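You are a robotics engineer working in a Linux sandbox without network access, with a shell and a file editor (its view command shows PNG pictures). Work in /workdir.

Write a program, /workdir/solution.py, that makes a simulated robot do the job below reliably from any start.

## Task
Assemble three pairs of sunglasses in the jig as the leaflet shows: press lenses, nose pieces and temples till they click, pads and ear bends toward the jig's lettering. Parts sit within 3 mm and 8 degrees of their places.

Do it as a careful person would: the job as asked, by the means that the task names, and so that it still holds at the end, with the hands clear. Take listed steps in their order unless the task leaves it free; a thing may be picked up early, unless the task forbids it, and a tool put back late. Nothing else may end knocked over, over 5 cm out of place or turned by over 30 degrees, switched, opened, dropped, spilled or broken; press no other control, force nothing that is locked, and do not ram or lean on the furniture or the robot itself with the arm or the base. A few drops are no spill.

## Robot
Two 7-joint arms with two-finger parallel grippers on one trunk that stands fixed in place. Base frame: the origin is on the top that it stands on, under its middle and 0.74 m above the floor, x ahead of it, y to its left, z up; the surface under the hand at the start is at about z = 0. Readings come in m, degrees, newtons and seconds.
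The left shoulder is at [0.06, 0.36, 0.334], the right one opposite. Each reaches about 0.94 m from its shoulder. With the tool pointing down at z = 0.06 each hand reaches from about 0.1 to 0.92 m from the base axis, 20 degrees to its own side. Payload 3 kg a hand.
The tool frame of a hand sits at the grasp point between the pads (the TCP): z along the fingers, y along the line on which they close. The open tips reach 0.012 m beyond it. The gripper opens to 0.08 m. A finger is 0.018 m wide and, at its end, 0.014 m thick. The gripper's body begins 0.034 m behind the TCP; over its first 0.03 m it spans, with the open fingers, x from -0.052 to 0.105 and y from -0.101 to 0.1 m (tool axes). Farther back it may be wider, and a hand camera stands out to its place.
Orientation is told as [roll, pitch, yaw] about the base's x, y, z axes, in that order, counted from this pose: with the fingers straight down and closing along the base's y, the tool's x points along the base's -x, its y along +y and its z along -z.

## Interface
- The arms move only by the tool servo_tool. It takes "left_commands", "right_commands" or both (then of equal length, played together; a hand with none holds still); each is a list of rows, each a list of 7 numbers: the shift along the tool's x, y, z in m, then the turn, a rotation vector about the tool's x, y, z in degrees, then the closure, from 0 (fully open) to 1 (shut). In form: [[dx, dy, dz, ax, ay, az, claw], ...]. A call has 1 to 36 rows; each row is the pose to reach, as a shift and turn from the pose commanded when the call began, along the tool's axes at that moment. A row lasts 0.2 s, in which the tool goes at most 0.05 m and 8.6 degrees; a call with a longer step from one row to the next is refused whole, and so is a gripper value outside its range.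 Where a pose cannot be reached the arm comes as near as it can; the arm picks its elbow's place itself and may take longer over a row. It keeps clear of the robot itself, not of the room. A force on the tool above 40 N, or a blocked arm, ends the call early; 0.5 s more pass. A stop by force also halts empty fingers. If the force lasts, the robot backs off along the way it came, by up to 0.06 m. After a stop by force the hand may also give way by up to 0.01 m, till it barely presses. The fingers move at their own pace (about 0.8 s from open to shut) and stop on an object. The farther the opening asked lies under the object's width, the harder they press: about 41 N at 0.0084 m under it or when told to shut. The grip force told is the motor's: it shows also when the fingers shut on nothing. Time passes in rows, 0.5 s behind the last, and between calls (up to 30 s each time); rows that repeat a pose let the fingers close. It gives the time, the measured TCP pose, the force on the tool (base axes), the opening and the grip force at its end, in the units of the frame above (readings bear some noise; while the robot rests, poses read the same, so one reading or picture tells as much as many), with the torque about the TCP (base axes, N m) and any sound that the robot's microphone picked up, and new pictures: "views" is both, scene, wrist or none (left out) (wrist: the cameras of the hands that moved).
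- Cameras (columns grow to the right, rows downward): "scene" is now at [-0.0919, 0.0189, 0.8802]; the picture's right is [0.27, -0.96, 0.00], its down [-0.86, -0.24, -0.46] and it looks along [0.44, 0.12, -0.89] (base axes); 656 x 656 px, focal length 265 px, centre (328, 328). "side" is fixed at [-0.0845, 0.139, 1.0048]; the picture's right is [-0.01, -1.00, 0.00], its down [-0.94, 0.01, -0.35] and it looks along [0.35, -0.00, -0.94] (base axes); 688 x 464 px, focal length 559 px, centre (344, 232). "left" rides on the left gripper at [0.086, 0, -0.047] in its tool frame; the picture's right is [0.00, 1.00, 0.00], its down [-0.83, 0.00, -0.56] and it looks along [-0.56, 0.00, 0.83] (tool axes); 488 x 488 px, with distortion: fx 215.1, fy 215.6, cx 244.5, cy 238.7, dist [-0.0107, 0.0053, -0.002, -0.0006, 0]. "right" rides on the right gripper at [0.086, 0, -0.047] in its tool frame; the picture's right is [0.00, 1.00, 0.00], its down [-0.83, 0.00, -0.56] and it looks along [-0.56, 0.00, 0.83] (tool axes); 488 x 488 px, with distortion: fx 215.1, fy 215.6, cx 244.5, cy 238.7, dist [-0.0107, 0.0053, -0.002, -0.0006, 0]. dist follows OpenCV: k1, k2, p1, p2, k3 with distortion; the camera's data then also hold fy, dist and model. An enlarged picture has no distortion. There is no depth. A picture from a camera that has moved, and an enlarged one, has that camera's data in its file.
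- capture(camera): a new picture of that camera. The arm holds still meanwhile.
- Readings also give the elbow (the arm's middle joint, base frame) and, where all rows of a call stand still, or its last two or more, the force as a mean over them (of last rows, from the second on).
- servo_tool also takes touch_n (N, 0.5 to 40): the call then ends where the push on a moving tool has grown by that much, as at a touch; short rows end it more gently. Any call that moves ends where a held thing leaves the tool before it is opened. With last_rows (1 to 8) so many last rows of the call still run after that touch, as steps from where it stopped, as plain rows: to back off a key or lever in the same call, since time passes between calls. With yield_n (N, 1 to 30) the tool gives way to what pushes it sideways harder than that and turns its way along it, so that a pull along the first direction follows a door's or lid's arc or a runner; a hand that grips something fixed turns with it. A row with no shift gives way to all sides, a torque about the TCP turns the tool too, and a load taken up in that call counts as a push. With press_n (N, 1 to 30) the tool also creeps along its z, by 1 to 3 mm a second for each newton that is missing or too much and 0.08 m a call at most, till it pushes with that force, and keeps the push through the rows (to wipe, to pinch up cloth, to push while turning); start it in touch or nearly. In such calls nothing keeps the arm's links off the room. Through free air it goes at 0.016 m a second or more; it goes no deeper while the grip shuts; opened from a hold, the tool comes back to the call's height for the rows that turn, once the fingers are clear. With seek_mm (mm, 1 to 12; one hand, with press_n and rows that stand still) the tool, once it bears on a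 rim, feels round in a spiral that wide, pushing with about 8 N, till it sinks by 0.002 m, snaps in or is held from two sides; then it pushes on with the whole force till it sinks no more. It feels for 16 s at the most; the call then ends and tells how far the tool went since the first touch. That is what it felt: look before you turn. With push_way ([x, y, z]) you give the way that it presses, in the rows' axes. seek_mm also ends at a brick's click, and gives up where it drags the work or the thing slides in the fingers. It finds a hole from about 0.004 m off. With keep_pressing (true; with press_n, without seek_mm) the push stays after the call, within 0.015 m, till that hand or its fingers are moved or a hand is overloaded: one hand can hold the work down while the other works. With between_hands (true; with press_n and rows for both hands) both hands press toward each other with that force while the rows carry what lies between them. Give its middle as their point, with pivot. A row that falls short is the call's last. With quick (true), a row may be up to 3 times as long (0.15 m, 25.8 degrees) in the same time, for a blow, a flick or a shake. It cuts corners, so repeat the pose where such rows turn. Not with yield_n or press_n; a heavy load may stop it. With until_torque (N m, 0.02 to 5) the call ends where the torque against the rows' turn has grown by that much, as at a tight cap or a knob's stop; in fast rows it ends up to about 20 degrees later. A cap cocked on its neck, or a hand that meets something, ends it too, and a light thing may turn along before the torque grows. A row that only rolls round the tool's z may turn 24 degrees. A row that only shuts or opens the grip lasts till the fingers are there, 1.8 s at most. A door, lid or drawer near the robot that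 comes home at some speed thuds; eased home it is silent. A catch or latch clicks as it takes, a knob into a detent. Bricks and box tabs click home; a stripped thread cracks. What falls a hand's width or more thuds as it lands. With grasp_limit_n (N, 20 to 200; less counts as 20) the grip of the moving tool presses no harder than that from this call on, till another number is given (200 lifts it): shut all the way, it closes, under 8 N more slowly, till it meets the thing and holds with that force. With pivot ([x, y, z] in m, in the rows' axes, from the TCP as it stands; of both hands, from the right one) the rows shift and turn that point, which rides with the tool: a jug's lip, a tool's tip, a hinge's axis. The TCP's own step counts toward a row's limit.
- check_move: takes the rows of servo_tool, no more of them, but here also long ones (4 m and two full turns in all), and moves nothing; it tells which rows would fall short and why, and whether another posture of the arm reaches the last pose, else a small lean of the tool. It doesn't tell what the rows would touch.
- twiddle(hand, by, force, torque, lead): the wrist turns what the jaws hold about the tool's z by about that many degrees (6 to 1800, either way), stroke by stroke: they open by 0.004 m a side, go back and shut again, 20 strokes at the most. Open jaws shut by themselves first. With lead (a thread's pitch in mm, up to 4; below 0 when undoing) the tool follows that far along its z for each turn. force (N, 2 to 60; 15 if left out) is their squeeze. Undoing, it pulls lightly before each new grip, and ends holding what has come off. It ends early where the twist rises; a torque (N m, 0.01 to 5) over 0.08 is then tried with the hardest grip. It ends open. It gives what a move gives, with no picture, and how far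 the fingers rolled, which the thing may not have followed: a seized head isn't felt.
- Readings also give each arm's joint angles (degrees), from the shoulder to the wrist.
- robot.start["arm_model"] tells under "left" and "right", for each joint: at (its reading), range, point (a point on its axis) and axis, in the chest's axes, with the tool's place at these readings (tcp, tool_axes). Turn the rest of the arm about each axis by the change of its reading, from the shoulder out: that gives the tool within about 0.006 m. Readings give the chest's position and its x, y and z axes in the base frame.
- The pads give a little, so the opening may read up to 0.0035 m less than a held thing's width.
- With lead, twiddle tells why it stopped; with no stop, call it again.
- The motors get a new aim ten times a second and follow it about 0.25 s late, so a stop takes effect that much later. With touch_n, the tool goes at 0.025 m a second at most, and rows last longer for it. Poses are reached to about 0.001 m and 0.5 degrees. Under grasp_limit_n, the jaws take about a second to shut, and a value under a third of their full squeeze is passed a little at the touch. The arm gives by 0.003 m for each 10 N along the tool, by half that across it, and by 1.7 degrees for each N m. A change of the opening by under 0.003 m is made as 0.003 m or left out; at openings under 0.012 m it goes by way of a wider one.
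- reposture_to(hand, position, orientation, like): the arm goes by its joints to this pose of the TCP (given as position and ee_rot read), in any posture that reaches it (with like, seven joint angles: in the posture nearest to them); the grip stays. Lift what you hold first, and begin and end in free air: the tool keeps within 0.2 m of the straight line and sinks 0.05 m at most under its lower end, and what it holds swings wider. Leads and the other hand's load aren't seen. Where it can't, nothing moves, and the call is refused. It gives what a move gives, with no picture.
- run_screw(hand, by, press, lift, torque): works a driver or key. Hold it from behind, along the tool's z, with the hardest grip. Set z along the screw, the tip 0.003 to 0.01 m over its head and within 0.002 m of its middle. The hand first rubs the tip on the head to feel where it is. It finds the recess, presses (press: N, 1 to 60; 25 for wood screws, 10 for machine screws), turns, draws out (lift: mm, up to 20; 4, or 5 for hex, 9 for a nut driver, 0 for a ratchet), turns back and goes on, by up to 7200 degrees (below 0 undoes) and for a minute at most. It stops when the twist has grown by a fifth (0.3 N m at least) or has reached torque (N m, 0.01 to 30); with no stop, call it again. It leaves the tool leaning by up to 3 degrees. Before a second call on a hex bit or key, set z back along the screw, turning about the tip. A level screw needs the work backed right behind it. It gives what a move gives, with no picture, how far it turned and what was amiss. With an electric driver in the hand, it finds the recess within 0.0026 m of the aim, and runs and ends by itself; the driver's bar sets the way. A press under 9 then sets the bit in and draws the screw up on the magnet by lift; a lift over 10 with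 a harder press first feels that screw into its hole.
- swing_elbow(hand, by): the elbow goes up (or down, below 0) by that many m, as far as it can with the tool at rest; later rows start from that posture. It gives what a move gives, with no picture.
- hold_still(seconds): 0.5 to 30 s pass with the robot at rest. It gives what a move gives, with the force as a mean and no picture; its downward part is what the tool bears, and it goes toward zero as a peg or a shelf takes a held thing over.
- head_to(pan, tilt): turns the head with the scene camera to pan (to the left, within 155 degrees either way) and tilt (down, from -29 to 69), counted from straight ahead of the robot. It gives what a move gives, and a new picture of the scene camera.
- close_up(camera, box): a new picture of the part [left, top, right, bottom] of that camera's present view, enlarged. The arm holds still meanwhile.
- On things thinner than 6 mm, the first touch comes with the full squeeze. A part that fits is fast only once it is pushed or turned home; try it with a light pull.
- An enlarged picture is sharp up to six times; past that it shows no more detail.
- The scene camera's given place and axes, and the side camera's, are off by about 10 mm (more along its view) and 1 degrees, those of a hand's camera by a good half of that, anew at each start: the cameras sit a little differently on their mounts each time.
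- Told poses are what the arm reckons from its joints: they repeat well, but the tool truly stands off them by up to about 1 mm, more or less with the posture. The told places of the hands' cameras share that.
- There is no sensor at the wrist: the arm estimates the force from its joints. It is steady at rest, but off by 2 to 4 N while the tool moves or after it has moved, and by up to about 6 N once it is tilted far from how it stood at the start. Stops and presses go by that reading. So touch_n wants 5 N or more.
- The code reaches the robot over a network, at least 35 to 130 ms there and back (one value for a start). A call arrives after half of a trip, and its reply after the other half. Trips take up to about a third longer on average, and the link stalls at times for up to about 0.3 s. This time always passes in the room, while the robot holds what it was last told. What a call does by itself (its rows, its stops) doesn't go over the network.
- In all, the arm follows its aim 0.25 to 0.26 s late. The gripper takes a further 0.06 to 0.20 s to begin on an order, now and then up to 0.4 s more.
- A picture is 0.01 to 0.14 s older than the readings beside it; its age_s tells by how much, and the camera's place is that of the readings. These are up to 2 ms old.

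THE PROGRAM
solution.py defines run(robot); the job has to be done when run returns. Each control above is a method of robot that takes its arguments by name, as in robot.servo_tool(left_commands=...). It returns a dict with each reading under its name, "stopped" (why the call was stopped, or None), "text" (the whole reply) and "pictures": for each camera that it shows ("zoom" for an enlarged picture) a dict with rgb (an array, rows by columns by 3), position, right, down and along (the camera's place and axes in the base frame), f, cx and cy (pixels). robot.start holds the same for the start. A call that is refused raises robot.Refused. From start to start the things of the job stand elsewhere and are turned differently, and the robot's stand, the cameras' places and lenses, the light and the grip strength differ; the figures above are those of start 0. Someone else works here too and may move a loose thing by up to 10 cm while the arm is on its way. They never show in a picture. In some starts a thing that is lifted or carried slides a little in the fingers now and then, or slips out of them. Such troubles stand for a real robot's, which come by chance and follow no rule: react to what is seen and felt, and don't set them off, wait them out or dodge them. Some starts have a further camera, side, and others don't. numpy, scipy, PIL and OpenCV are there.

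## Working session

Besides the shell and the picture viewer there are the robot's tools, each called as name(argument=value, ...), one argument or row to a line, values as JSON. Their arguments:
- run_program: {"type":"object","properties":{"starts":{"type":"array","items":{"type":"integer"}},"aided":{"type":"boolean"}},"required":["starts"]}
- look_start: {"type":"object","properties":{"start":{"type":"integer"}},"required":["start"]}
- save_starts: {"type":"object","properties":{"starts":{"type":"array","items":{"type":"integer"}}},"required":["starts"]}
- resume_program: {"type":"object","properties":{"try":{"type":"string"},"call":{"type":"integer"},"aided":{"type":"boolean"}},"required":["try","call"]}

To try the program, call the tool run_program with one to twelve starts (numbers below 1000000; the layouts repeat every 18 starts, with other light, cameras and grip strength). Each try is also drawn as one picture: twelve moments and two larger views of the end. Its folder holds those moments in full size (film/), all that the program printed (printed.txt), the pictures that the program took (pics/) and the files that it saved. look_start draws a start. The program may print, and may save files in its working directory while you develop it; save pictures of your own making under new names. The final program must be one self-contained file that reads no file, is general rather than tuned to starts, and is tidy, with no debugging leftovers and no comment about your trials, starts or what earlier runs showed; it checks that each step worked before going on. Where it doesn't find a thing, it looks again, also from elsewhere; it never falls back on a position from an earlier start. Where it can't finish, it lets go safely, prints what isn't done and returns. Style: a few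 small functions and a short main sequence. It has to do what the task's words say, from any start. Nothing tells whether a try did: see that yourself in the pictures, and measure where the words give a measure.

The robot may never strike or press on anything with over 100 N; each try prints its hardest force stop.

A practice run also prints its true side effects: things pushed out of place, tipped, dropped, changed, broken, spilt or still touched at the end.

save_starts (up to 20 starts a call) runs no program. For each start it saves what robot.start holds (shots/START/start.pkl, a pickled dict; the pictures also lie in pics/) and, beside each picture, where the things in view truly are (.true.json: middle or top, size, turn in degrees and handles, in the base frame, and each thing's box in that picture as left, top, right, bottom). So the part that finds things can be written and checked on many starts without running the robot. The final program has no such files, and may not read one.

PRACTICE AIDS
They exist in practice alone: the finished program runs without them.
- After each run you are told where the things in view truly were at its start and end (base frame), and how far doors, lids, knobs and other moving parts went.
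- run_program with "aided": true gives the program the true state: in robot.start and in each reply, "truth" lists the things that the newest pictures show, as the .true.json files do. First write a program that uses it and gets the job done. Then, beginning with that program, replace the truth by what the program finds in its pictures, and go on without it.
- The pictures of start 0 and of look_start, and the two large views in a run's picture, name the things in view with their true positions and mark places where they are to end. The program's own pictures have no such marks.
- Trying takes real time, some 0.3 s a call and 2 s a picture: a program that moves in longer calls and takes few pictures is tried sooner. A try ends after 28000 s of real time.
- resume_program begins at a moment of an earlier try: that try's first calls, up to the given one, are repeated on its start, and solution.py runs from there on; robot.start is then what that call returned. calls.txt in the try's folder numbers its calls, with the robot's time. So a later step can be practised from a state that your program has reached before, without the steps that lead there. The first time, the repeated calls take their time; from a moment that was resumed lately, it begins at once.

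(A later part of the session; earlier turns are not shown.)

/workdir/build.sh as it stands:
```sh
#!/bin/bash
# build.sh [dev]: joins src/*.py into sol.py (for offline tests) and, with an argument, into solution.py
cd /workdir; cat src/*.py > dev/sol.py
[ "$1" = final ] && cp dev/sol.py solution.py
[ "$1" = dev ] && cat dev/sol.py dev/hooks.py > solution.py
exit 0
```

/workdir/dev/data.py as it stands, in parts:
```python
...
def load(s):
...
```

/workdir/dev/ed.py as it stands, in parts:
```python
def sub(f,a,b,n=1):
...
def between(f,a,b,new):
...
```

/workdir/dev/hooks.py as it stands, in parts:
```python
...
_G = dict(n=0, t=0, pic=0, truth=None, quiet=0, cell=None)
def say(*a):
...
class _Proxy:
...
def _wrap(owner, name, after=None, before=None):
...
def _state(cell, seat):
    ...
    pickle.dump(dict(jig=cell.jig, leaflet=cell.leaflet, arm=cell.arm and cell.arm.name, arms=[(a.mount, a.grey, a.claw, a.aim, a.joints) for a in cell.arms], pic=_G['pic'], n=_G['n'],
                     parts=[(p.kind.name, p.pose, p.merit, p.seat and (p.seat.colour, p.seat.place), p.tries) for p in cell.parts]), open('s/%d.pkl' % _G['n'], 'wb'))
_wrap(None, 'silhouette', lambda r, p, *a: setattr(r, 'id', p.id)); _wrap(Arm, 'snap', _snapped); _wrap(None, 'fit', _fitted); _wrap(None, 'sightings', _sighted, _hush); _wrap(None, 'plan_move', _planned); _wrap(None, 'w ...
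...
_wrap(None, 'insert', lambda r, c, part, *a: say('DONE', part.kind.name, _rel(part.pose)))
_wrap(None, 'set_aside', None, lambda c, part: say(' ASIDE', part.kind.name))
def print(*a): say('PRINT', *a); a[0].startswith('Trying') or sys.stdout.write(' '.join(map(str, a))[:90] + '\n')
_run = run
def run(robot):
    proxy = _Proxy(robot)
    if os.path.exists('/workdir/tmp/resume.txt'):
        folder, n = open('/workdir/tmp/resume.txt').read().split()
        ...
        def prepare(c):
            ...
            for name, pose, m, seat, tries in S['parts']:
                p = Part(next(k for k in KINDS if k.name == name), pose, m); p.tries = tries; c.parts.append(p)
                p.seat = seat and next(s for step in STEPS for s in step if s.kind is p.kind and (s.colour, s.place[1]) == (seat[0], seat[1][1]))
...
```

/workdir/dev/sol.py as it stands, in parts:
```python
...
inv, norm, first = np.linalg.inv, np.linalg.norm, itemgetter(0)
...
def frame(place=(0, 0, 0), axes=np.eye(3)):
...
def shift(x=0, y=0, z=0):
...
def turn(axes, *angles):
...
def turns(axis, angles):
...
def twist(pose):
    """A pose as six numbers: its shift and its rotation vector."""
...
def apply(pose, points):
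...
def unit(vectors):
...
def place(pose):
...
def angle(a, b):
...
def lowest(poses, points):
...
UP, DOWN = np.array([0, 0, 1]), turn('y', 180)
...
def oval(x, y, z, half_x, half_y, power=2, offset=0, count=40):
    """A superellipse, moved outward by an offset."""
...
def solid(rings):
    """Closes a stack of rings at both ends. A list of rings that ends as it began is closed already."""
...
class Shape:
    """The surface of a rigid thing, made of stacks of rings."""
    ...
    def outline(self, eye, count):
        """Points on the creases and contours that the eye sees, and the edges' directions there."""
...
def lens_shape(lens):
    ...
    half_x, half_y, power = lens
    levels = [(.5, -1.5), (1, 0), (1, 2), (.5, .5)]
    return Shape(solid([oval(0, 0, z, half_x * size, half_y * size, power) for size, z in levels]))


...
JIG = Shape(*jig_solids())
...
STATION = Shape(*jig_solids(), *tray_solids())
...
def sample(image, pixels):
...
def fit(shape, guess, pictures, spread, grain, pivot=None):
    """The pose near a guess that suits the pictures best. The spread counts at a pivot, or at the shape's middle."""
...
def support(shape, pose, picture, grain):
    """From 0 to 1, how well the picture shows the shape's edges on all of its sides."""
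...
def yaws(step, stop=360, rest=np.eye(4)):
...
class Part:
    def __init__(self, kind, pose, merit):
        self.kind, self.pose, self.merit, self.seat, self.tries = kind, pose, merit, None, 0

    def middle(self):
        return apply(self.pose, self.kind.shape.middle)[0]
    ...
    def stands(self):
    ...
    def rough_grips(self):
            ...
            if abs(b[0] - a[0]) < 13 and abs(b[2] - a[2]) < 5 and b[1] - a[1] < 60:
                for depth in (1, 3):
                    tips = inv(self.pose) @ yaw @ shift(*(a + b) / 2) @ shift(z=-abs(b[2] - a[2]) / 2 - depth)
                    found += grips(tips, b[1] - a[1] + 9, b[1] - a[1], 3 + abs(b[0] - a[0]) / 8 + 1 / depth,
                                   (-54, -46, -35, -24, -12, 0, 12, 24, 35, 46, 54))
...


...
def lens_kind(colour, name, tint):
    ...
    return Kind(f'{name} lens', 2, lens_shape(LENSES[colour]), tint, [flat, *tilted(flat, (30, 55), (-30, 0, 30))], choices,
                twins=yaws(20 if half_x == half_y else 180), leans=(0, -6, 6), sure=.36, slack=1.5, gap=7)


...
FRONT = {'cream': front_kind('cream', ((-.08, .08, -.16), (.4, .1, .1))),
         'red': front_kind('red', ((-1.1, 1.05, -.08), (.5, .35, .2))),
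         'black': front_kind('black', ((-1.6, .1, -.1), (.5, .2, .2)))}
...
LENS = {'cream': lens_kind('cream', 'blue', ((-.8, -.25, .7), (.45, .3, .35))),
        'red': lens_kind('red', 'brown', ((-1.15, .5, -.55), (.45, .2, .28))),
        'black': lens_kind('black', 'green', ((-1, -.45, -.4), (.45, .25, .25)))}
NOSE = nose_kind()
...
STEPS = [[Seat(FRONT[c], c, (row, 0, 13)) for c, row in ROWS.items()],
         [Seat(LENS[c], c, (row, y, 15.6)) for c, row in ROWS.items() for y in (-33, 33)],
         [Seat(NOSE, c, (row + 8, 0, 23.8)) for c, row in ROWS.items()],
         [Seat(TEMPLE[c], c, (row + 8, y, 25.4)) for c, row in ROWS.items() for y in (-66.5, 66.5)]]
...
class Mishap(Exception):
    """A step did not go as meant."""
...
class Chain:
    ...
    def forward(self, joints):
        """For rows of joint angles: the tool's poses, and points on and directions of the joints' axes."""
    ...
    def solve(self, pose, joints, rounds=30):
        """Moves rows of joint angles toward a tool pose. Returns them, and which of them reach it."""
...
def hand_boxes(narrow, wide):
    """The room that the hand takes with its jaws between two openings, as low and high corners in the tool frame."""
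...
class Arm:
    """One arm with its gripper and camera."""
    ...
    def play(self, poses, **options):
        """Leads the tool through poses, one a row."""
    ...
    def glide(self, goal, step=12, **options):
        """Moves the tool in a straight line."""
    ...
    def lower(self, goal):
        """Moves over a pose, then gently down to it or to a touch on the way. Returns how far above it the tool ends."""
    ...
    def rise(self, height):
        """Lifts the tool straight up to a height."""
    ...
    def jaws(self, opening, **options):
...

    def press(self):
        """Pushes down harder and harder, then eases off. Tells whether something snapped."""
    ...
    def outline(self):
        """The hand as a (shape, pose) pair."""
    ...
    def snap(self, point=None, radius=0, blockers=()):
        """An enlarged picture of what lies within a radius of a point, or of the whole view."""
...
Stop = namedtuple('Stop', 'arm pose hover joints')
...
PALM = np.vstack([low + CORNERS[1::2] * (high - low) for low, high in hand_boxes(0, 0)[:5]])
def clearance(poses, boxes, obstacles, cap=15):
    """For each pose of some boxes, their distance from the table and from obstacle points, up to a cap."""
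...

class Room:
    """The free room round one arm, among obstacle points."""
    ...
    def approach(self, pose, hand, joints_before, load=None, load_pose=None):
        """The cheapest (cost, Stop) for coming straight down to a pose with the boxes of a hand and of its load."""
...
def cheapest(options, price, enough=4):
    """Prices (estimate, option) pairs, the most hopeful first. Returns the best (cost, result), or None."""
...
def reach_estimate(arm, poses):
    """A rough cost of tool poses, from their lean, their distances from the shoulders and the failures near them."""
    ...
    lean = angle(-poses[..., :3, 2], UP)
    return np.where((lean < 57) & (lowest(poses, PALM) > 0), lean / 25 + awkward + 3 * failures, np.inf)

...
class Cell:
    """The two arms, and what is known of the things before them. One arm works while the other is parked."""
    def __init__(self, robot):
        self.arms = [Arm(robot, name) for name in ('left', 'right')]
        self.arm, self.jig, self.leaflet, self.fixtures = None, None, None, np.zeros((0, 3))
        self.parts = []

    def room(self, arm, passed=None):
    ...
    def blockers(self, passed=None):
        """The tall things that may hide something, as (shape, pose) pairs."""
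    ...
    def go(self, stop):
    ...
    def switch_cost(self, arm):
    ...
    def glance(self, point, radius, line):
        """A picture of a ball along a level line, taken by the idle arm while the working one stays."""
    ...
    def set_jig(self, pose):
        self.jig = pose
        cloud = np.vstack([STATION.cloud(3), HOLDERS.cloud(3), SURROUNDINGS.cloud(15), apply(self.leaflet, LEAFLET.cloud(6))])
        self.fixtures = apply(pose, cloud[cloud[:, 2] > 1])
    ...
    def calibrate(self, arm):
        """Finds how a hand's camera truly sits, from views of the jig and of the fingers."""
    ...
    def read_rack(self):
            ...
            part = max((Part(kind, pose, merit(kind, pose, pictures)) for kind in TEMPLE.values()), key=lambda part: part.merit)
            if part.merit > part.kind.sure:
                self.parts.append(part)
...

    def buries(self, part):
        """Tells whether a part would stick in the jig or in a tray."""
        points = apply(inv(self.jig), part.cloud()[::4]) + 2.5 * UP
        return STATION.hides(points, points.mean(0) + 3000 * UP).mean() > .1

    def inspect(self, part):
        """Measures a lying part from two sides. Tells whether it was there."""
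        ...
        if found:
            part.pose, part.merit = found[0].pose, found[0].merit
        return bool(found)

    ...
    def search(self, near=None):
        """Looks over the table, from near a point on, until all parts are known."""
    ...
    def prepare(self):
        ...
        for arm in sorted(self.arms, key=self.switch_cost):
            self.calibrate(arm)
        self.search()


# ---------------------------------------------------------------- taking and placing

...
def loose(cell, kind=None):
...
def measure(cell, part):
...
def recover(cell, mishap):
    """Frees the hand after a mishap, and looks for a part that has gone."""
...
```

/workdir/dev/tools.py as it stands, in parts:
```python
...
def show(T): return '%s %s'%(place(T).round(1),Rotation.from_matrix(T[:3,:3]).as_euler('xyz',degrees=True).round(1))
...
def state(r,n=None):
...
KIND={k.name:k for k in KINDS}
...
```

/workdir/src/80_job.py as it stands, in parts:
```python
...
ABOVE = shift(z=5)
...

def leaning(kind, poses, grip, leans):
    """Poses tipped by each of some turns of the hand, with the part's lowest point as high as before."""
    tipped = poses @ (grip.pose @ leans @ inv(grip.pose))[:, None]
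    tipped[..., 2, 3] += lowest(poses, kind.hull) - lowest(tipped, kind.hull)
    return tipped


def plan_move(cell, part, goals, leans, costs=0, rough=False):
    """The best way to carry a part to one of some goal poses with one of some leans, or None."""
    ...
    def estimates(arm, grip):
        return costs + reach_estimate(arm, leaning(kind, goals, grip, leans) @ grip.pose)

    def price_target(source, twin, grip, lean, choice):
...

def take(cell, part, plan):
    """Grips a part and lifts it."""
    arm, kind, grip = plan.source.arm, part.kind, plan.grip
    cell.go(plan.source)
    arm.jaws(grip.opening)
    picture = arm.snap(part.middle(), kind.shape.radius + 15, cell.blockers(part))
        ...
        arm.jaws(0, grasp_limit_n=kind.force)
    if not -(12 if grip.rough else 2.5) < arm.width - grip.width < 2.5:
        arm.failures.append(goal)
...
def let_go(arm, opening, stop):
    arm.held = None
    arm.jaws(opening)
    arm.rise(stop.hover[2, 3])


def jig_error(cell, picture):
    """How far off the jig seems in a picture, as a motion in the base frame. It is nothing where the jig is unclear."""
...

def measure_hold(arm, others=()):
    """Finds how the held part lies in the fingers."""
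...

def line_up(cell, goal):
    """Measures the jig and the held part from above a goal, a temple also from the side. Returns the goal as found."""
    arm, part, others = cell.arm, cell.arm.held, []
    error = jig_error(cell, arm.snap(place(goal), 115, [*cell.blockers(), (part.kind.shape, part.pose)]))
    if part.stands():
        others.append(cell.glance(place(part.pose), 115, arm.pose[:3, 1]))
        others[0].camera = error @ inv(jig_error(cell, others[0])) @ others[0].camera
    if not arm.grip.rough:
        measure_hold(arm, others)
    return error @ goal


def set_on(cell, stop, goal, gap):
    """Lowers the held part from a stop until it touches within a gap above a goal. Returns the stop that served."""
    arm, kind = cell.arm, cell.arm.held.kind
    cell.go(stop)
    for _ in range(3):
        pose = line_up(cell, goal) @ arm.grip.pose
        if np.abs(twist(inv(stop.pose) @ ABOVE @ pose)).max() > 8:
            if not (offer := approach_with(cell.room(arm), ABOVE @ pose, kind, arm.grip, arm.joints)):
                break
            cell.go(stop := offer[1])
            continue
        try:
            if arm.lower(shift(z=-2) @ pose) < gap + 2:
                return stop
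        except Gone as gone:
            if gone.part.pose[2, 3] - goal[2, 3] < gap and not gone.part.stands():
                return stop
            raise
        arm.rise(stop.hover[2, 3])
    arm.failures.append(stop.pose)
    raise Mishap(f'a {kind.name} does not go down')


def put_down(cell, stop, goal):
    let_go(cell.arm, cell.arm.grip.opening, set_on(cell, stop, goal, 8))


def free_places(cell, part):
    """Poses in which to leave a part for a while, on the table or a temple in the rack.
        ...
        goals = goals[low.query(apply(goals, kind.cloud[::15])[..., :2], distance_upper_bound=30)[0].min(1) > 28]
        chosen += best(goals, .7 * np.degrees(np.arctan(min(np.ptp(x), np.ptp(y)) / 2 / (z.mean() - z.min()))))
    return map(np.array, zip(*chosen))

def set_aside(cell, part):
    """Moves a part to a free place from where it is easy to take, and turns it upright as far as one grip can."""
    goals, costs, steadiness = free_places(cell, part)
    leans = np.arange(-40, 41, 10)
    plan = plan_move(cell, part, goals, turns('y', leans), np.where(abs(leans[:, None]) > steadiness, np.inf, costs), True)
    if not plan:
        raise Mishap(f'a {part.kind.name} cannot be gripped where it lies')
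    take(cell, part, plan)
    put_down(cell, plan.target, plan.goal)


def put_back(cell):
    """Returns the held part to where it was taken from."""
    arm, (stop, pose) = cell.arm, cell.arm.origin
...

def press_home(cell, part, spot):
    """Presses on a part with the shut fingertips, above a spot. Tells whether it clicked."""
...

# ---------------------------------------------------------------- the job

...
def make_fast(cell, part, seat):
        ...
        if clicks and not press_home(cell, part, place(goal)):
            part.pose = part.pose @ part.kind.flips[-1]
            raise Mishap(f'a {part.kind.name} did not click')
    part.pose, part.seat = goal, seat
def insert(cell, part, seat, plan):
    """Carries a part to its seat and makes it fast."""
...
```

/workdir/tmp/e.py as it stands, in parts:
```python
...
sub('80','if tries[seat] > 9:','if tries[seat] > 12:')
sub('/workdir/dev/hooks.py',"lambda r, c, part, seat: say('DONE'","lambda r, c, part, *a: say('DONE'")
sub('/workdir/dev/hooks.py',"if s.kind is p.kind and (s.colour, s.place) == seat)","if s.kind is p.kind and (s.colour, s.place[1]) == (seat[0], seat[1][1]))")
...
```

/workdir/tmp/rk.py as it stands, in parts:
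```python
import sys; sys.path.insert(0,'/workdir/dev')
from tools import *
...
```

```bash
cd /workdir; cat dev/ed.py
cat > tmp/e1.py <<'E'
import sys; sys.path.insert(0,'/workdir/dev')
from ed import *
sub('20','''    levels = [(.5, -1.5), (1, 0), (1, 2), (.5, .5)]
    return Shape(solid([oval(0, 0, z, half_x * size, half_y * size, power) for size, z in levels]))''',
'''    levels = [(.01, -1.9), (.6, -1.25), (1, 0), (1, 2), (.6, .75), (.01, .1)]
    return Shape([oval(0, 0, z, half_x * size, half_y * size, power) for size, z in levels])''')
sub('40','''        self.kind, self.pose, self.merit, self.seat, self.tries = kind, pose, merit, None, 0
''','''        self.kind, self.pose, self.merit, self.seat, self.tries = kind, pose, merit, None, 0
        self.may_have_tumbled = True
''')
sub('40','''                for depth in (1, 3):
''','''                for depth in (.3, 1, 3):
''')
sub('40','''3 + abs(b[0] - a[0]) / 8 + 1 / depth,''','''4 + abs(b[0] - a[0]) / 8 - depth / 4,''')
sub('40','''twins=yaws(20 if half_x == half_y else 180), leans=(0, -6, 6), sure=.36, slack=1.5, gap=7)''',
'''twins=yaws(20 if half_x == half_y else 180), flips=[np.eye(4), shift(z=2) @ turn('x', 180)],
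                leans=(0, -6, 6), sure=.36, slack=1.5, gap=7)''')
sub('50','''    def press(self):''','''    def release(self, opening):
        """Slackens the grip before it opens, so that the pads do not flick a light part away."""
        self.held = None
        self.jaws(self.width)
        self.jaws(opening)

    def press(self):''')
sub('60','''class Room:''','''def relief(things):
    """A function that tells how far points lie above the table, or above some (shape, pose) pairs on it."""
    heights = np.zeros((2000, 2000), np.float32)
    triangles = np.vstack([apply(pose, shape.triangles) for shape, pose in things])
    for corners in triangles[np.argsort(triangles[:, :, 2].mean(1))]:
        cv2.fillConvexPoly(heights, np.int32(corners[:, :2] + 1000.5), corners[:, 2].mean())
    heights = cv2.erode(heights, np.ones((5, 5)))
    return lambda points: points[..., 2] - sample(heights, points[..., :2] + 1000)


class Room:''')
sub('60','(lean < 57)','(lean < 82)')
sub('70','''        self.arm, self.jig, self.leaflet, self.fixtures = None, None, None, np.zeros((0, 3))
        self.parts = []
''','''        self.arm, self.jig, self.leaflet, self.heights = None, None, None, None
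        self.fixtures, self.parts = np.zeros((0, 3)), []
''')
sub('70','''        self.jig = pose
''','''        self.jig, self.heights = pose, relief([(STATION, pose)])
''')
sub('70','if part.merit > part.kind.sure:','if part.merit > part.kind.sure / 2:')
between('70','    def buries(self, part):','    def inspect(self, part):','''    def buries(self, part):
        """Tells whether a part would stick in the jig or in a tray."""
        return np.quantile(self.heights(part.cloud()), .1) < -2.5

''')
sub('70','''            part.pose, part.merit = found[0].pose, found[0].merit
''','''            lift = np.clip(-self.heights(found[0].cloud()).min(), 0, 1.5)
            part.pose, part.merit = shift(z=lift) @ found[0].pose, found[0].merit
''')
sub('70','''            self.calibrate(arm)
        self.search()
''','''            self.calibrate(arm)
        self.search()
        for part in self.parts:
            part.may_have_tumbled = False
''')
between('80','def leaning(','def plan_move(','''def leaning(kind, poses, grip, leans):
    """Poses tipped by each of some turns of the hand, as low as before or as low as the hand lets them come."""
    tipped = poses @ (grip.pose @ leans @ inv(grip.pose))[:, None]
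    tipped[..., 2, 3] += np.maximum(lowest(poses, kind.hull) - lowest(tipped, kind.hull), 4 - lowest(tipped @ grip.pose, PALM))
    return tipped


''')
sub('80','''        return costs + reach_estimate(arm, leaning(kind, goals, grip, leans) @ grip.pose)
''','''        tipped = leaning(kind, goals, grip, leans)
        fall = lowest(tipped, kind.hull) - lowest(goals, kind.hull)
        return costs + np.where(fall < 35 * rough + .1, fall / 2, np.inf) + reach_estimate(arm, tipped @ grip.pose)
''')
sub('80','if not -(12 if grip.rough else 2.5) < arm.width - grip.width < 2.5:','if not -max(2.5, grip.width / (3 if grip.rough else 4.5)) < arm.width - grip.width < 2.5:')
sub('80','''    arm.held = None
    arm.jaws(opening)
    arm.rise(stop.hover[2, 3])
''','''    arm.release(opening)
    arm.rise(stop.hover[2, 3])
''')
between('80','def jig_error(','def measure_hold(','''def seeming_shift(shape, pose, picture):
    """How far off a thing seems in a picture, as a motion in the base frame. It is nothing where it is unclear."""
    grain = .55 if shape is JIG else .3
    seen = fit(shape, pose, [picture], (1.2, 1.2, .5, .15, .15, .3, 0), grain)
    return seen @ inv(pose) if support(shape, seen, picture, grain) > .3 else np.eye(4)


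''')
between('80','def line_up(','def set_on(','''def line_up(cell, goal):
    """Measures the held part, and the jig or a lens's front, from above a goal. Returns the goal as found.

    A temple is also seen from the side."""
    arm, part, others = cell.arm, cell.arm.held, []
    fronts = [(front.kind.shape, front.pose) for front in cell.parts if front.seat and front.kind in FRONT.values()
              and part.kind in LENS.values() and norm(place(front.pose - goal)) < 40]
    picture = arm.snap(place(goal), 115, [*cell.blockers(), (part.kind.shape, part.pose)])
    error = seeming_shift(*[*fronts, (JIG, cell.jig)][0], picture)
    if part.stands():
        others.append(cell.glance(place(part.pose), 115, arm.pose[:3, 1]))
        others[0].camera = error @ inv(seeming_shift(JIG, cell.jig, others[0])) @ others[0].camera
    if not arm.grip.rough:
        measure_hold(arm, others)
    return error @ goal


def check_side(cell):
    """Holds a lens edge-on before the parked hand's camera, where its bulge tells which way up it is."""
    arm, other, lens = cell.arm, cell.other(cell.arm), cell.arm.held
    shown = frame(place(other.pose @ other.camera)) @ turn('yz', 29, -45 * np.sign(other.base[1])) @ shift(400)
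    poses = [pose for pose in shown @ yaws(90) @ arm.grip.pose if abs(pose[:3, 1] @ shown[:3, 0]) < .5]
    offer = cheapest([(reach_estimate(arm, pose), (pose, pose, arm.joints)) for pose in poses], cell.room(arm).posture)
    if not offer:
        raise Mishap(f'a {lens.kind.name} cannot be shown to the camera')
    cell.go(offer[1])
    marks = np.zeros(2)
    for tilt in turns('y', (-6, -3, 0, 3, 6)):
        arm.glide(shown @ tilt @ inv(shown) @ offer[1].pose)
        picture = other.snap(lens.middle(), 40, [arm.outline()])
        poses = [fit(lens.kind.shape, lens.pose @ flip, [picture], (1.5, 1.5, 1.5, 2, 2, 1, 0), .25) for flip in lens.kind.flips]
        marks += [support(lens.kind.shape, pose, picture, .25) for pose in poses]
    lens.may_have_tumbled = False
    if marks[1] > marks[0]:
        flip = lens.kind.flips[1]
        arm.grip, arm.origin = arm.grip._replace(pose=flip @ arm.grip.pose), (arm.origin[0], arm.origin[1] @ flip)
        raise Mishap(f'a {lens.kind.name} lies upside down')


''')
sub('80','''.7 * np.degrees(np.arctan(min(np.ptp(x), np.ptp(y)) / 2 / (z.mean() - z.min()))))''',
'''np.degrees(np.arctan(min(np.ptp(x), np.ptp(y)) / 2 / (z.mean() - z.min()))) ** 2 / 90 + 5)''')
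between('80','def set_aside(','def put_back(','''def set_aside(cell, part):
    """Moves a part to a free place from where it is easy to take, and turns it upright as far as one grip can."""
    goals, costs, steadiness = free_places(cell, part)
    leans = np.array([0, *np.outer((10, 20, 30, 40, 55, 70, 78), (-1, 1)).flat])
    plan = plan_move(cell, part, goals, turns('y', leans), np.where(abs(leans[:, None]) > steadiness, np.inf, costs), True)
    if not plan:
        return nudge(cell, part)
    take(cell, part, plan)
    part.may_have_tumbled |= angle(plan.goal[:3, 2], UP) > 45
    put_down(cell, plan.target, plan.goal)


''')
between('80','def press_home(','# ---------------------------------------------------------------- the job','''def fingertips(cell, point, tilts):
    """Yields (cost, arm, pose) for the ways to bring shut fingertips down on a point."""
    present = level(cell.arm.aim @ DOWN, 0)
    for arm, yaw, tilt in product(cell.arms, yaws(30), tilts):
        pose = frame(point, (present @ yaw)[:3, :3]) @ turn('y', tilt) @ DOWN @ shift(5.5 * np.sign(tilt), 0, -12)
        cost = abs(tilt) / 8 + norm(twist(inv(arm.pose) @ pose)[3:]) / 100 + cell.switch_cost(arm)
        yield cost + reach_estimate(arm, pose), arm, pose


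def press_home(cell, part, spot):
    """Presses on a part with the shut fingertips, above a spot. Tells whether it clicked."""
    room = cache(lambda arm: cell.room(arm, part))
    ways = fingertips(cell, spot + UP * part.kind.cloud[:, 2].max(), range(-30, 31, 15))
    offer = cheapest([(cost, (arm, ABOVE @ pose)) for cost, arm, pose in ways],
                     lambda arm, pose: room(arm).approach(pose, hand_boxes(0, 0), arm.joints))
    if not offer:
        raise Mishap(f'a {part.kind.name} cannot be pressed where it lies')
    stop, arm = offer[1], offer[1].arm
    arm.jaws(0)
    cell.go(stop)
    arm.snapped = False
    if arm.lower(shift(z=-7) @ stop.pose) > 5.7 or not arm.press():
        arm.failures.append(stop.pose)
    arm.rise(stop.hover[2, 3])
    return arm.snapped


def strokes(cell, part):
    """Yields (cost, start, way) for fingertips that shove a part a short way, where nothing holds it back."""
    cloud, others = part.cloud(), [(other.kind.shape, other.pose) for other in cell.parts if other is not part]
    heights, points = relief([(STATION, cell.jig), *cell.blockers(part), *others]), cell.room(cell.arm, part).points
    low, high = cloud[:, 2].min(), cloud[:, 2].max()
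    crowd = KDTree(points[(points[:, 2] > low + 3) & (points[:, 2] < 200), :2])
    for yaw in yaws(20):
        way, end = yaw[:3, 0], part.middle() + 40 * yaw[:3, 0]
        gaps = heights(cloud + np.linspace(0, 40 * way, 20)[:, None]).min(1)
        cost = max(0, 60 - crowd.query(end[:2])[0]) / 10 + min(reach_estimate(arm, frame(end) @ DOWN) for arm in cell.arms)
        for level in np.linspace(low + 1, high - 2.5, 4) if gaps.min() > gaps[0] - 1 else []:
            rear = min(cloud[cloud[:, 2] > level + 1.5], key=way.dot)
            aside = abs((rear - end) @ yaw[:3, 1])
            yield cost + aside / 10 + (level - low) / 15, np.r_[rear[:2], level] - 17 * way, 45 * way


def nudge(cell, part):
    """Shoves a part that cannot be gripped where it lies."""
    room, hand = cache(cell.room), hand_boxes(0, 0)

    def price(arm, pose, way):
        poses = frame(np.linspace(0, way, 8)) @ pose
        if clearance(poses, hand, room(arm, part).points).min() > .5 and room(arm, part).approach(poses[-1], hand, arm.joints):
            offer = room(arm).approach(pose, hand, arm.joints)
            return offer and (offer[0], (offer[1], way))

    offer = cheapest([(cost + more, (arm, pose, way)) for cost, start, way in strokes(cell, part)
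                      for more, arm, pose in fingertips(cell, start, range(-45, 46, 15))], price)
    if not offer:
        raise Mishap(f'a {part.kind.name} cannot be moved from where it lies')
    stop, way = offer[1]
    stop.arm.jaws(0)
    cell.go(stop)
    stop.arm.failures.append(stop.pose)
    if stop.arm.lower(stop.pose) < 2:
        stop.arm.glide(frame(way) @ stop.pose, 3, touch_n=10)
        part.pose = frame(.85 * place(stop.arm.pose - stop.pose)) @ part.pose
    stop.arm.rise(stop.hover[2, 3])


''')
sub('80','''            part.pose = part.pose @ part.kind.flips[-1]
''','''            part.pose = part.pose @ NOSE.flips[part.kind is NOSE]
''')
sub('80','''    take(cell, part, plan)
    arm.snapped = False
''','''    take(cell, part, plan)
    if part.may_have_tumbled and part.kind in LENS.values():
        check_side(cell)
    arm.snapped = False
''')
E
python tmp/e1.py; ./build.sh; grep -n 'level' src/80_job.py | head
```

```text
def sub(f,a,b,n=1):
    import glob
    f=glob.glob(f'/workdir/src/{f}*')[0] if '/' not in f else f
    s=open(f).read(); assert a in s,(f,a); open(f,'w').write(s.replace(a,b,n))
def between(f,a,b,new):
    import glob
    f=glob.glob(f'/workdir/src/{f}*')[0] if '/' not in f else f
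    s=open(f).read(); i=s.index(a); j=s.index(b,i+1) if b else len(s); open(f,'w').write(s[:i]+new+s[j:])
215:    present = level(cell.arm.aim @ DOWN, 0)
250:        for level in np.linspace(low + 1, high - 2.5, 4) if gaps.min() > gaps[0] - 1 else []:
251:            rear = min(cloud[cloud[:, 2] > level + 1.5], key=way.dot)
253:            yield cost + aside / 10 + (level - low) / 15, np.r_[rear[:2], level] - 17 * way, 45 * way
```

```bash
cd /workdir; cat > tmp/e2.py <<'E'
import sys; sys.path.insert(0,'/workdir/dev')
from ed import *
sub('80','for level in np.linspace','for height in np.linspace'); sub('80','> level + 1.5','> height + 1.5'); sub('80','(level - low) / 15, np.r_[rear[:2], level]','(height - low) / 15, np.r_[rear[:2], height]')
sub('80',' ** 2 / 90 + 5)',' - 5)')
sub('/workdir/dev/hooks.py',"_wrap(None, 'set_aside',","_wrap(None, 'nudge', None, lambda c, part: say(' ASIDE', 'NUDGE'))\n_wrap(None, 'set_aside',")
sub('/workdir/dev/hooks.py',"p.seat.place), p.tries) for p in cell.parts])","p.seat.place), p.tries) for p in cell.parts], tumbled=[p.may_have_tumbled for p in cell.parts])")
sub('/workdir/dev/hooks.py',"p.tries = tries; c.parts.append(p)","p.tries = tries; p.may_have_tumbled = S.get('tumbled', [0] * 99)[len(c.parts)]; c.parts.append(p)")
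E
python tmp/e2.py; ./build.sh; cat > tmp/n1.py <<'E'
import sys; sys.path.insert(0,'/workdir/dev')
from tools import *
class Stop_(Exception): pass
def go(c,stop): raise Stop_(stop)
Cell.go=go; Arm.jaws=lambda *a,**k:None
_ch=sol.cheapest
def ch(options,price,enough=4):
    r=_ch(options,price,enough); ch.last=r; return r
sol.cheapest=ch
for r,name,x,y in (('025_start23','green lens',-77,-259),('025_start34','blue lens',10,-222),('025_start29','blue lens',-11,-240),('025_start25','black front',-172,258)):
    c=state(r,345 if '29' in r else 196 if 'front' in name else None); p=min(loose(c,KIND[name]),key=lambda p:norm(place(inv(c.jig)@p.pose)[:2]-(x,y)))
    for f in (set_aside,nudge):
        t=time.time()
        try: f(c,p)
        except Stop_ as e:
            s=e.args[0]; res=ch.last
            print(r,f.__name__,'%.1fs'%(time.time()-t),s.arm.name,show(inv(c.jig)@s.pose@DOWN),'cost %.1f'%res[0],res[1][1] if len(res[1])==2 else 'grip')
        except Mishap as e: print(r,f.__name__,e,'%.1fs'%(time.time()-t))
E
python tmp/n1.py
```

```text
025_start23 set_aside 2.1s left [ -42.1 -275.4   24.4] [   0.    -0.  -135.1] cost 7.8 [-42.29  15.39   0.  ]
025_start23 nudge 0.7s left [ -42.1 -275.4   24.4] [   0.    -0.  -135.1] cost 7.8 [-42.29  15.39   0.  ]
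025_start34 set_aside 1.9s left [ -15.8 -201.3   38.9] [  0.   -0.  -89.8] cost 5.4 [ 34.47 -28.93   0.  ]
025_start34 nudge 1.6s left [ -15.8 -201.3   38.9] [  0.   -0.  -89.8] cost 5.4 [ 34.47 -28.93   0.  ]
025_start29 set_aside 1.1s left [   9.1 -265.    40.2] [  0.  -0. -90.] cost 6.3 [-22.5   38.97   0.  ]
025_start29 nudge 0.9s left [   9.1 -265.    40.2] [  0.  -0. -90.] cost 6.3 [-22.5   38.97   0.  ]
025_start25 set_aside 0.7s right [-172.7  257.3   13.5] [  0.3  -0.9 161.2] cost 5.2 grip
025_start25 nudge 1.8s right [-200.2  173.3   16.1] [  0.   -0.  160.8] cost 6.6 [ 7.81 44.32  0.  ]
```

```bash
cd /workdir; cat > tmp/e3.py <<'E'
import sys; sys.path.insert(0,'/workdir/dev')
from ed import *
between('80','def free_places(','    places, chosen =','''def ground_plan(cell, part, height):
    """The places of all that reaches above a height round a part, to be searched."""
    points = np.vstack([cell.room(arm, part).points for arm in cell.arms])
    return KDTree(points[(points[:, 2] > height) & (points[:, 2] < 200), :2])


def site_costs(cell, part, middles):
    """How awkward some places would be for a part: far off, hard to reach or hemmed in."""
    costs = (1, .5) @ np.sort([reach_estimate(arm, frame(middles) @ DOWN) for arm in cell.arms], 0)
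    for height, wanted, weight in ((0, 60, 1.5), (10, 55, 4), (40, 150, 6)):
        costs += weight * np.maximum(0, 1 - ground_plan(cell, part, height).query(middles[:, :2])[0] / wanted)
    return costs + norm(middles - part.middle(), axis=1) / 500


def free_places(cell, part):
    """Poses in which to leave a part for a while, on the table or a temple in the rack.

    Each comes with its cost and with the lean from which the part still falls into it."""
    kind, low = part.kind, ground_plan(cell, part, 0)

    def best(goals, steadiness):
        costs = site_costs(cell, part, apply(goals, kind.shape.middle)[:, 0]) + angle(goals[:, :3, 2], UP) / 6
        return [(goals[k], costs[k], steadiness) for k in np.argsort(costs)[:48]]

''')
between('80','def strokes(','def nudge(','''def strokes(cell, part):
    """Yields (cost, start, way) for fingertips that shove a part a short way, where nothing holds it back."""
    cloud, others = part.cloud(), [(other.kind.shape, other.pose) for other in cell.parts if other is not part]
    heights, low = relief([(STATION, cell.jig), *cell.blockers(part), *others]), cloud[:, 2].min()
    ways = np.vstack([oval(0, 0, 0, length, length, count=18) for length in (40, 65)])
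    for way, cost in zip(ways, site_costs(cell, part, part.middle() + ways)):
        gaps = heights(cloud + np.linspace(0, way, 25)[:, None]).min(1)
        for height in np.linspace(low + 1, cloud[:, 2].max() - 2.5, 4) if gaps.min() > gaps[0] - 1 else []:
            rear = min(cloud[cloud[:, 2] > height + 1.5], key=way.dot)
            aside = abs(np.cross(unit(way), rear - part.middle())[2])
            yield cost + aside / 10 + (height - low) / 15, np.r_[rear[:2], height] - 17 * unit(way), way + 5 * unit(way)


''')
E
python tmp/e3.py; ./build.sh; python tmp/n1.py
```

```text
025_start23 set_aside 3.4s left [-101.6 -238.5   36.7] [  0.   -0.  164.9] cost 12.9 [70.  0.  0.]
025_start23 nudge 1.7s left [-101.6 -238.5   36.7] [  0.   -0.  164.9] cost 12.9 [70.  0.  0.]
025_start34 set_aside 2.9s left [ -15.8 -201.3   38.9] [  0.   -0.  -89.8] cost 5.9 [ 34.47 -28.93   0.  ]
025_start34 nudge 2.4s left [ -15.8 -201.3   38.9] [  0.   -0.  -89.8] cost 5.9 [ 34.47 -28.93   0.  ]
025_start29 set_aside 1.8s left [   9.1 -265.    40.2] [  0.  -0. -90.] cost 6.8 [-22.5   38.97   0.  ]
025_start29 nudge 1.4s left [   9.1 -265.    40.2] [  0.  -0. -90.] cost 6.8 [-22.5   38.97   0.  ]
025_start25 set_aside 0.8s right [-172.7  257.3   13.5] [  0.3  -0.9 161.2] cost 5.2 grip
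025_start25 nudge 3.9s right [-200.2  173.3   16.1] [  0.   -0.  160.8] cost 11.2 [ 7.81 44.32  0.  ]
```

```bash
cd /workdir; cat > tmp/e4.py <<'E'
import sys; sys.path.insert(0,'/workdir/dev')
from ed import *
sub('/workdir/dev/hooks.py',"_run = run\n",'''def _modes(mode):
    """practice faults: flip = lenses put upside down, dropX = parts let fall while carried"""
    R = np.random.default_rng(_G['start']); all_steps = list(STEPS); dropped = Counter()
    if mode == 'flip':
        STEPS[:] = all_steps[:2]
        def spoil(cell, seats):
            for kind in LENS.values() if seats is all_steps[1] else []:
                try:
                    part = max(loose(cell, kind), key=lambda p: p.pose[2, 2]); say('WORK spoil', kind.name)
                    measure(cell, part); set_aside(cell, part); measure(cell, part)
                    part.pose = shift(z=-1.2) @ part.pose @ kind.flips[1]; set_aside(cell, part); part.may_have_tumbled = True
                except Mishap as m: say('PRINT spoil', m); recover(cell, m)
        _wrap(None, 'do_step', None, spoil)
    if mode.startswith('drop'):
        k = 'FLNT'.index(mode[4]); STEPS[:] = [all_steps[i] for i in sorted({0, k})]
        def drop(cell, stop, goal, gap):
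            arm = cell.arm; part = arm.held
            if gap < 8 and part.kind in [s.kind for s in all_steps[k]] and dropped[part.kind] < (3 if k == 2 else 1) and sum(dropped.values()) < 3:
                dropped[part.kind] += 1; blend = R.uniform(0, 1)
                joints = arm.joints + blend * (stop.joints - arm.joints); pose = arm.chain.forward(joints[None])[0][0]
                pose = shift(z=25) @ pose @ turn('y', R.uniform(-25, 25)); joints = arm.chain.solve(pose, joints[None])[0][0]
                cell.go(Stop(arm, pose, pose, joints)); say('PRINT DROP', part.kind.name)
                arm.robot.servo_tool(**{arm.name + '_commands': [[0] * 6 + [max(0, 1 - (arm.width + 25) / 80)]] * 3}); arm.play([arm.aim] * 6)
        _wrap(None, 'set_on', None, drop)
_run = run
''')
sub('/workdir/dev/hooks.py',"    proxy = _Proxy(robot)\n","""    proxy = _Proxy(robot); _G['start'] = int(os.getcwd().split('start')[-1].split('/')[0])
    _modes(dict(l.split() for l in open('/workdir/tmp/modes.txt')).get(str(_G['start']), ''))
""")
E
python tmp/e4.py; printf '36 flip\n38 flip\n42 flip\n37 dropT\n39 dropT\n40 dropL\n44 dropN\n45 dropF\n' > tmp/modes.txt; ls tmp/resume.txt; ./build.sh dev; python -c "import solution" && echo ok; grep -n 'getcwd\|cwd' -r runs/028_start14/printed.txt
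```

```text
ok
ls: cannot access 'tmp/resume.txt': No such file or directory
```

```bash
cd /workdir; sed -i "s|_G\['start'\] = int(os.getcwd().split('start')\[-1\].split('/')\[0\])|_G['start'] = _which(robot)|" dev/hooks.py; python - <<'E'
import sys; sys.path.insert(0,'/workdir/dev')
from ed import *
sub('/workdir/dev/hooks.py',"_run = run\n",'''def _which(robot):
    """the start's number, by its saved first picture"""
    best = (9, 0)
    for n in dict(l.split() for l in open('/workdir/tmp/modes.txt')):
        S = pickle.load(open(f'/workdir/shots/{n}/start.pkl', 'rb'))
        best = min(best, (sum(np.abs(np.subtract(S['pictures'][c]['position'], robot.start['pictures'][c]['position'])).sum() for c in ('left', 'right', 'scene')), int(n)))
    return best[1] if best[0] < .001 else 0
_run = run
''')
E
./build.sh dev
```

```text
(no output)
```

save_starts(
  starts=[36,37,38,39,40,42,44,45],
)

```text
shots/36: start.pkl, pics/000_scene.true.json, pics/000_right.true.json, pics/000_left.true.json, pics/000_side.true.json
shots/37: start.pkl, pics/000_scene.true.json, pics/000_right.true.json, pics/000_left.true.json, pics/000_side.true.json
shots/38: start.pkl, pics/000_scene.true.json, pics/000_right.true.json, pics/000_left.true.json, pics/000_side.true.json
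shots/39: start.pkl, pics/000_scene.true.json, pics/000_right.true.json, pics/000_left.true.json, pics/000_side.true.json
shots/40: start.pkl, pics/000_scene.true.json, pics/000_right.true.json, pics/000_left.true.json, pics/000_side.true.json
shots/42: start.pkl, pics/000_scene.true.json, pics/000_right.true.json, pics/000_left.true.json, pics/000_side.true.json
shots/44: start.pkl, pics/000_scene.true.json, pics/000_right.true.json, pics/000_left.true.json, pics/000_side.true.json
shots/45: start.pkl, pics/000_scene.true.json, pics/000_right.true.json, pics/000_left.true.json, pics/000_side.true.json
```

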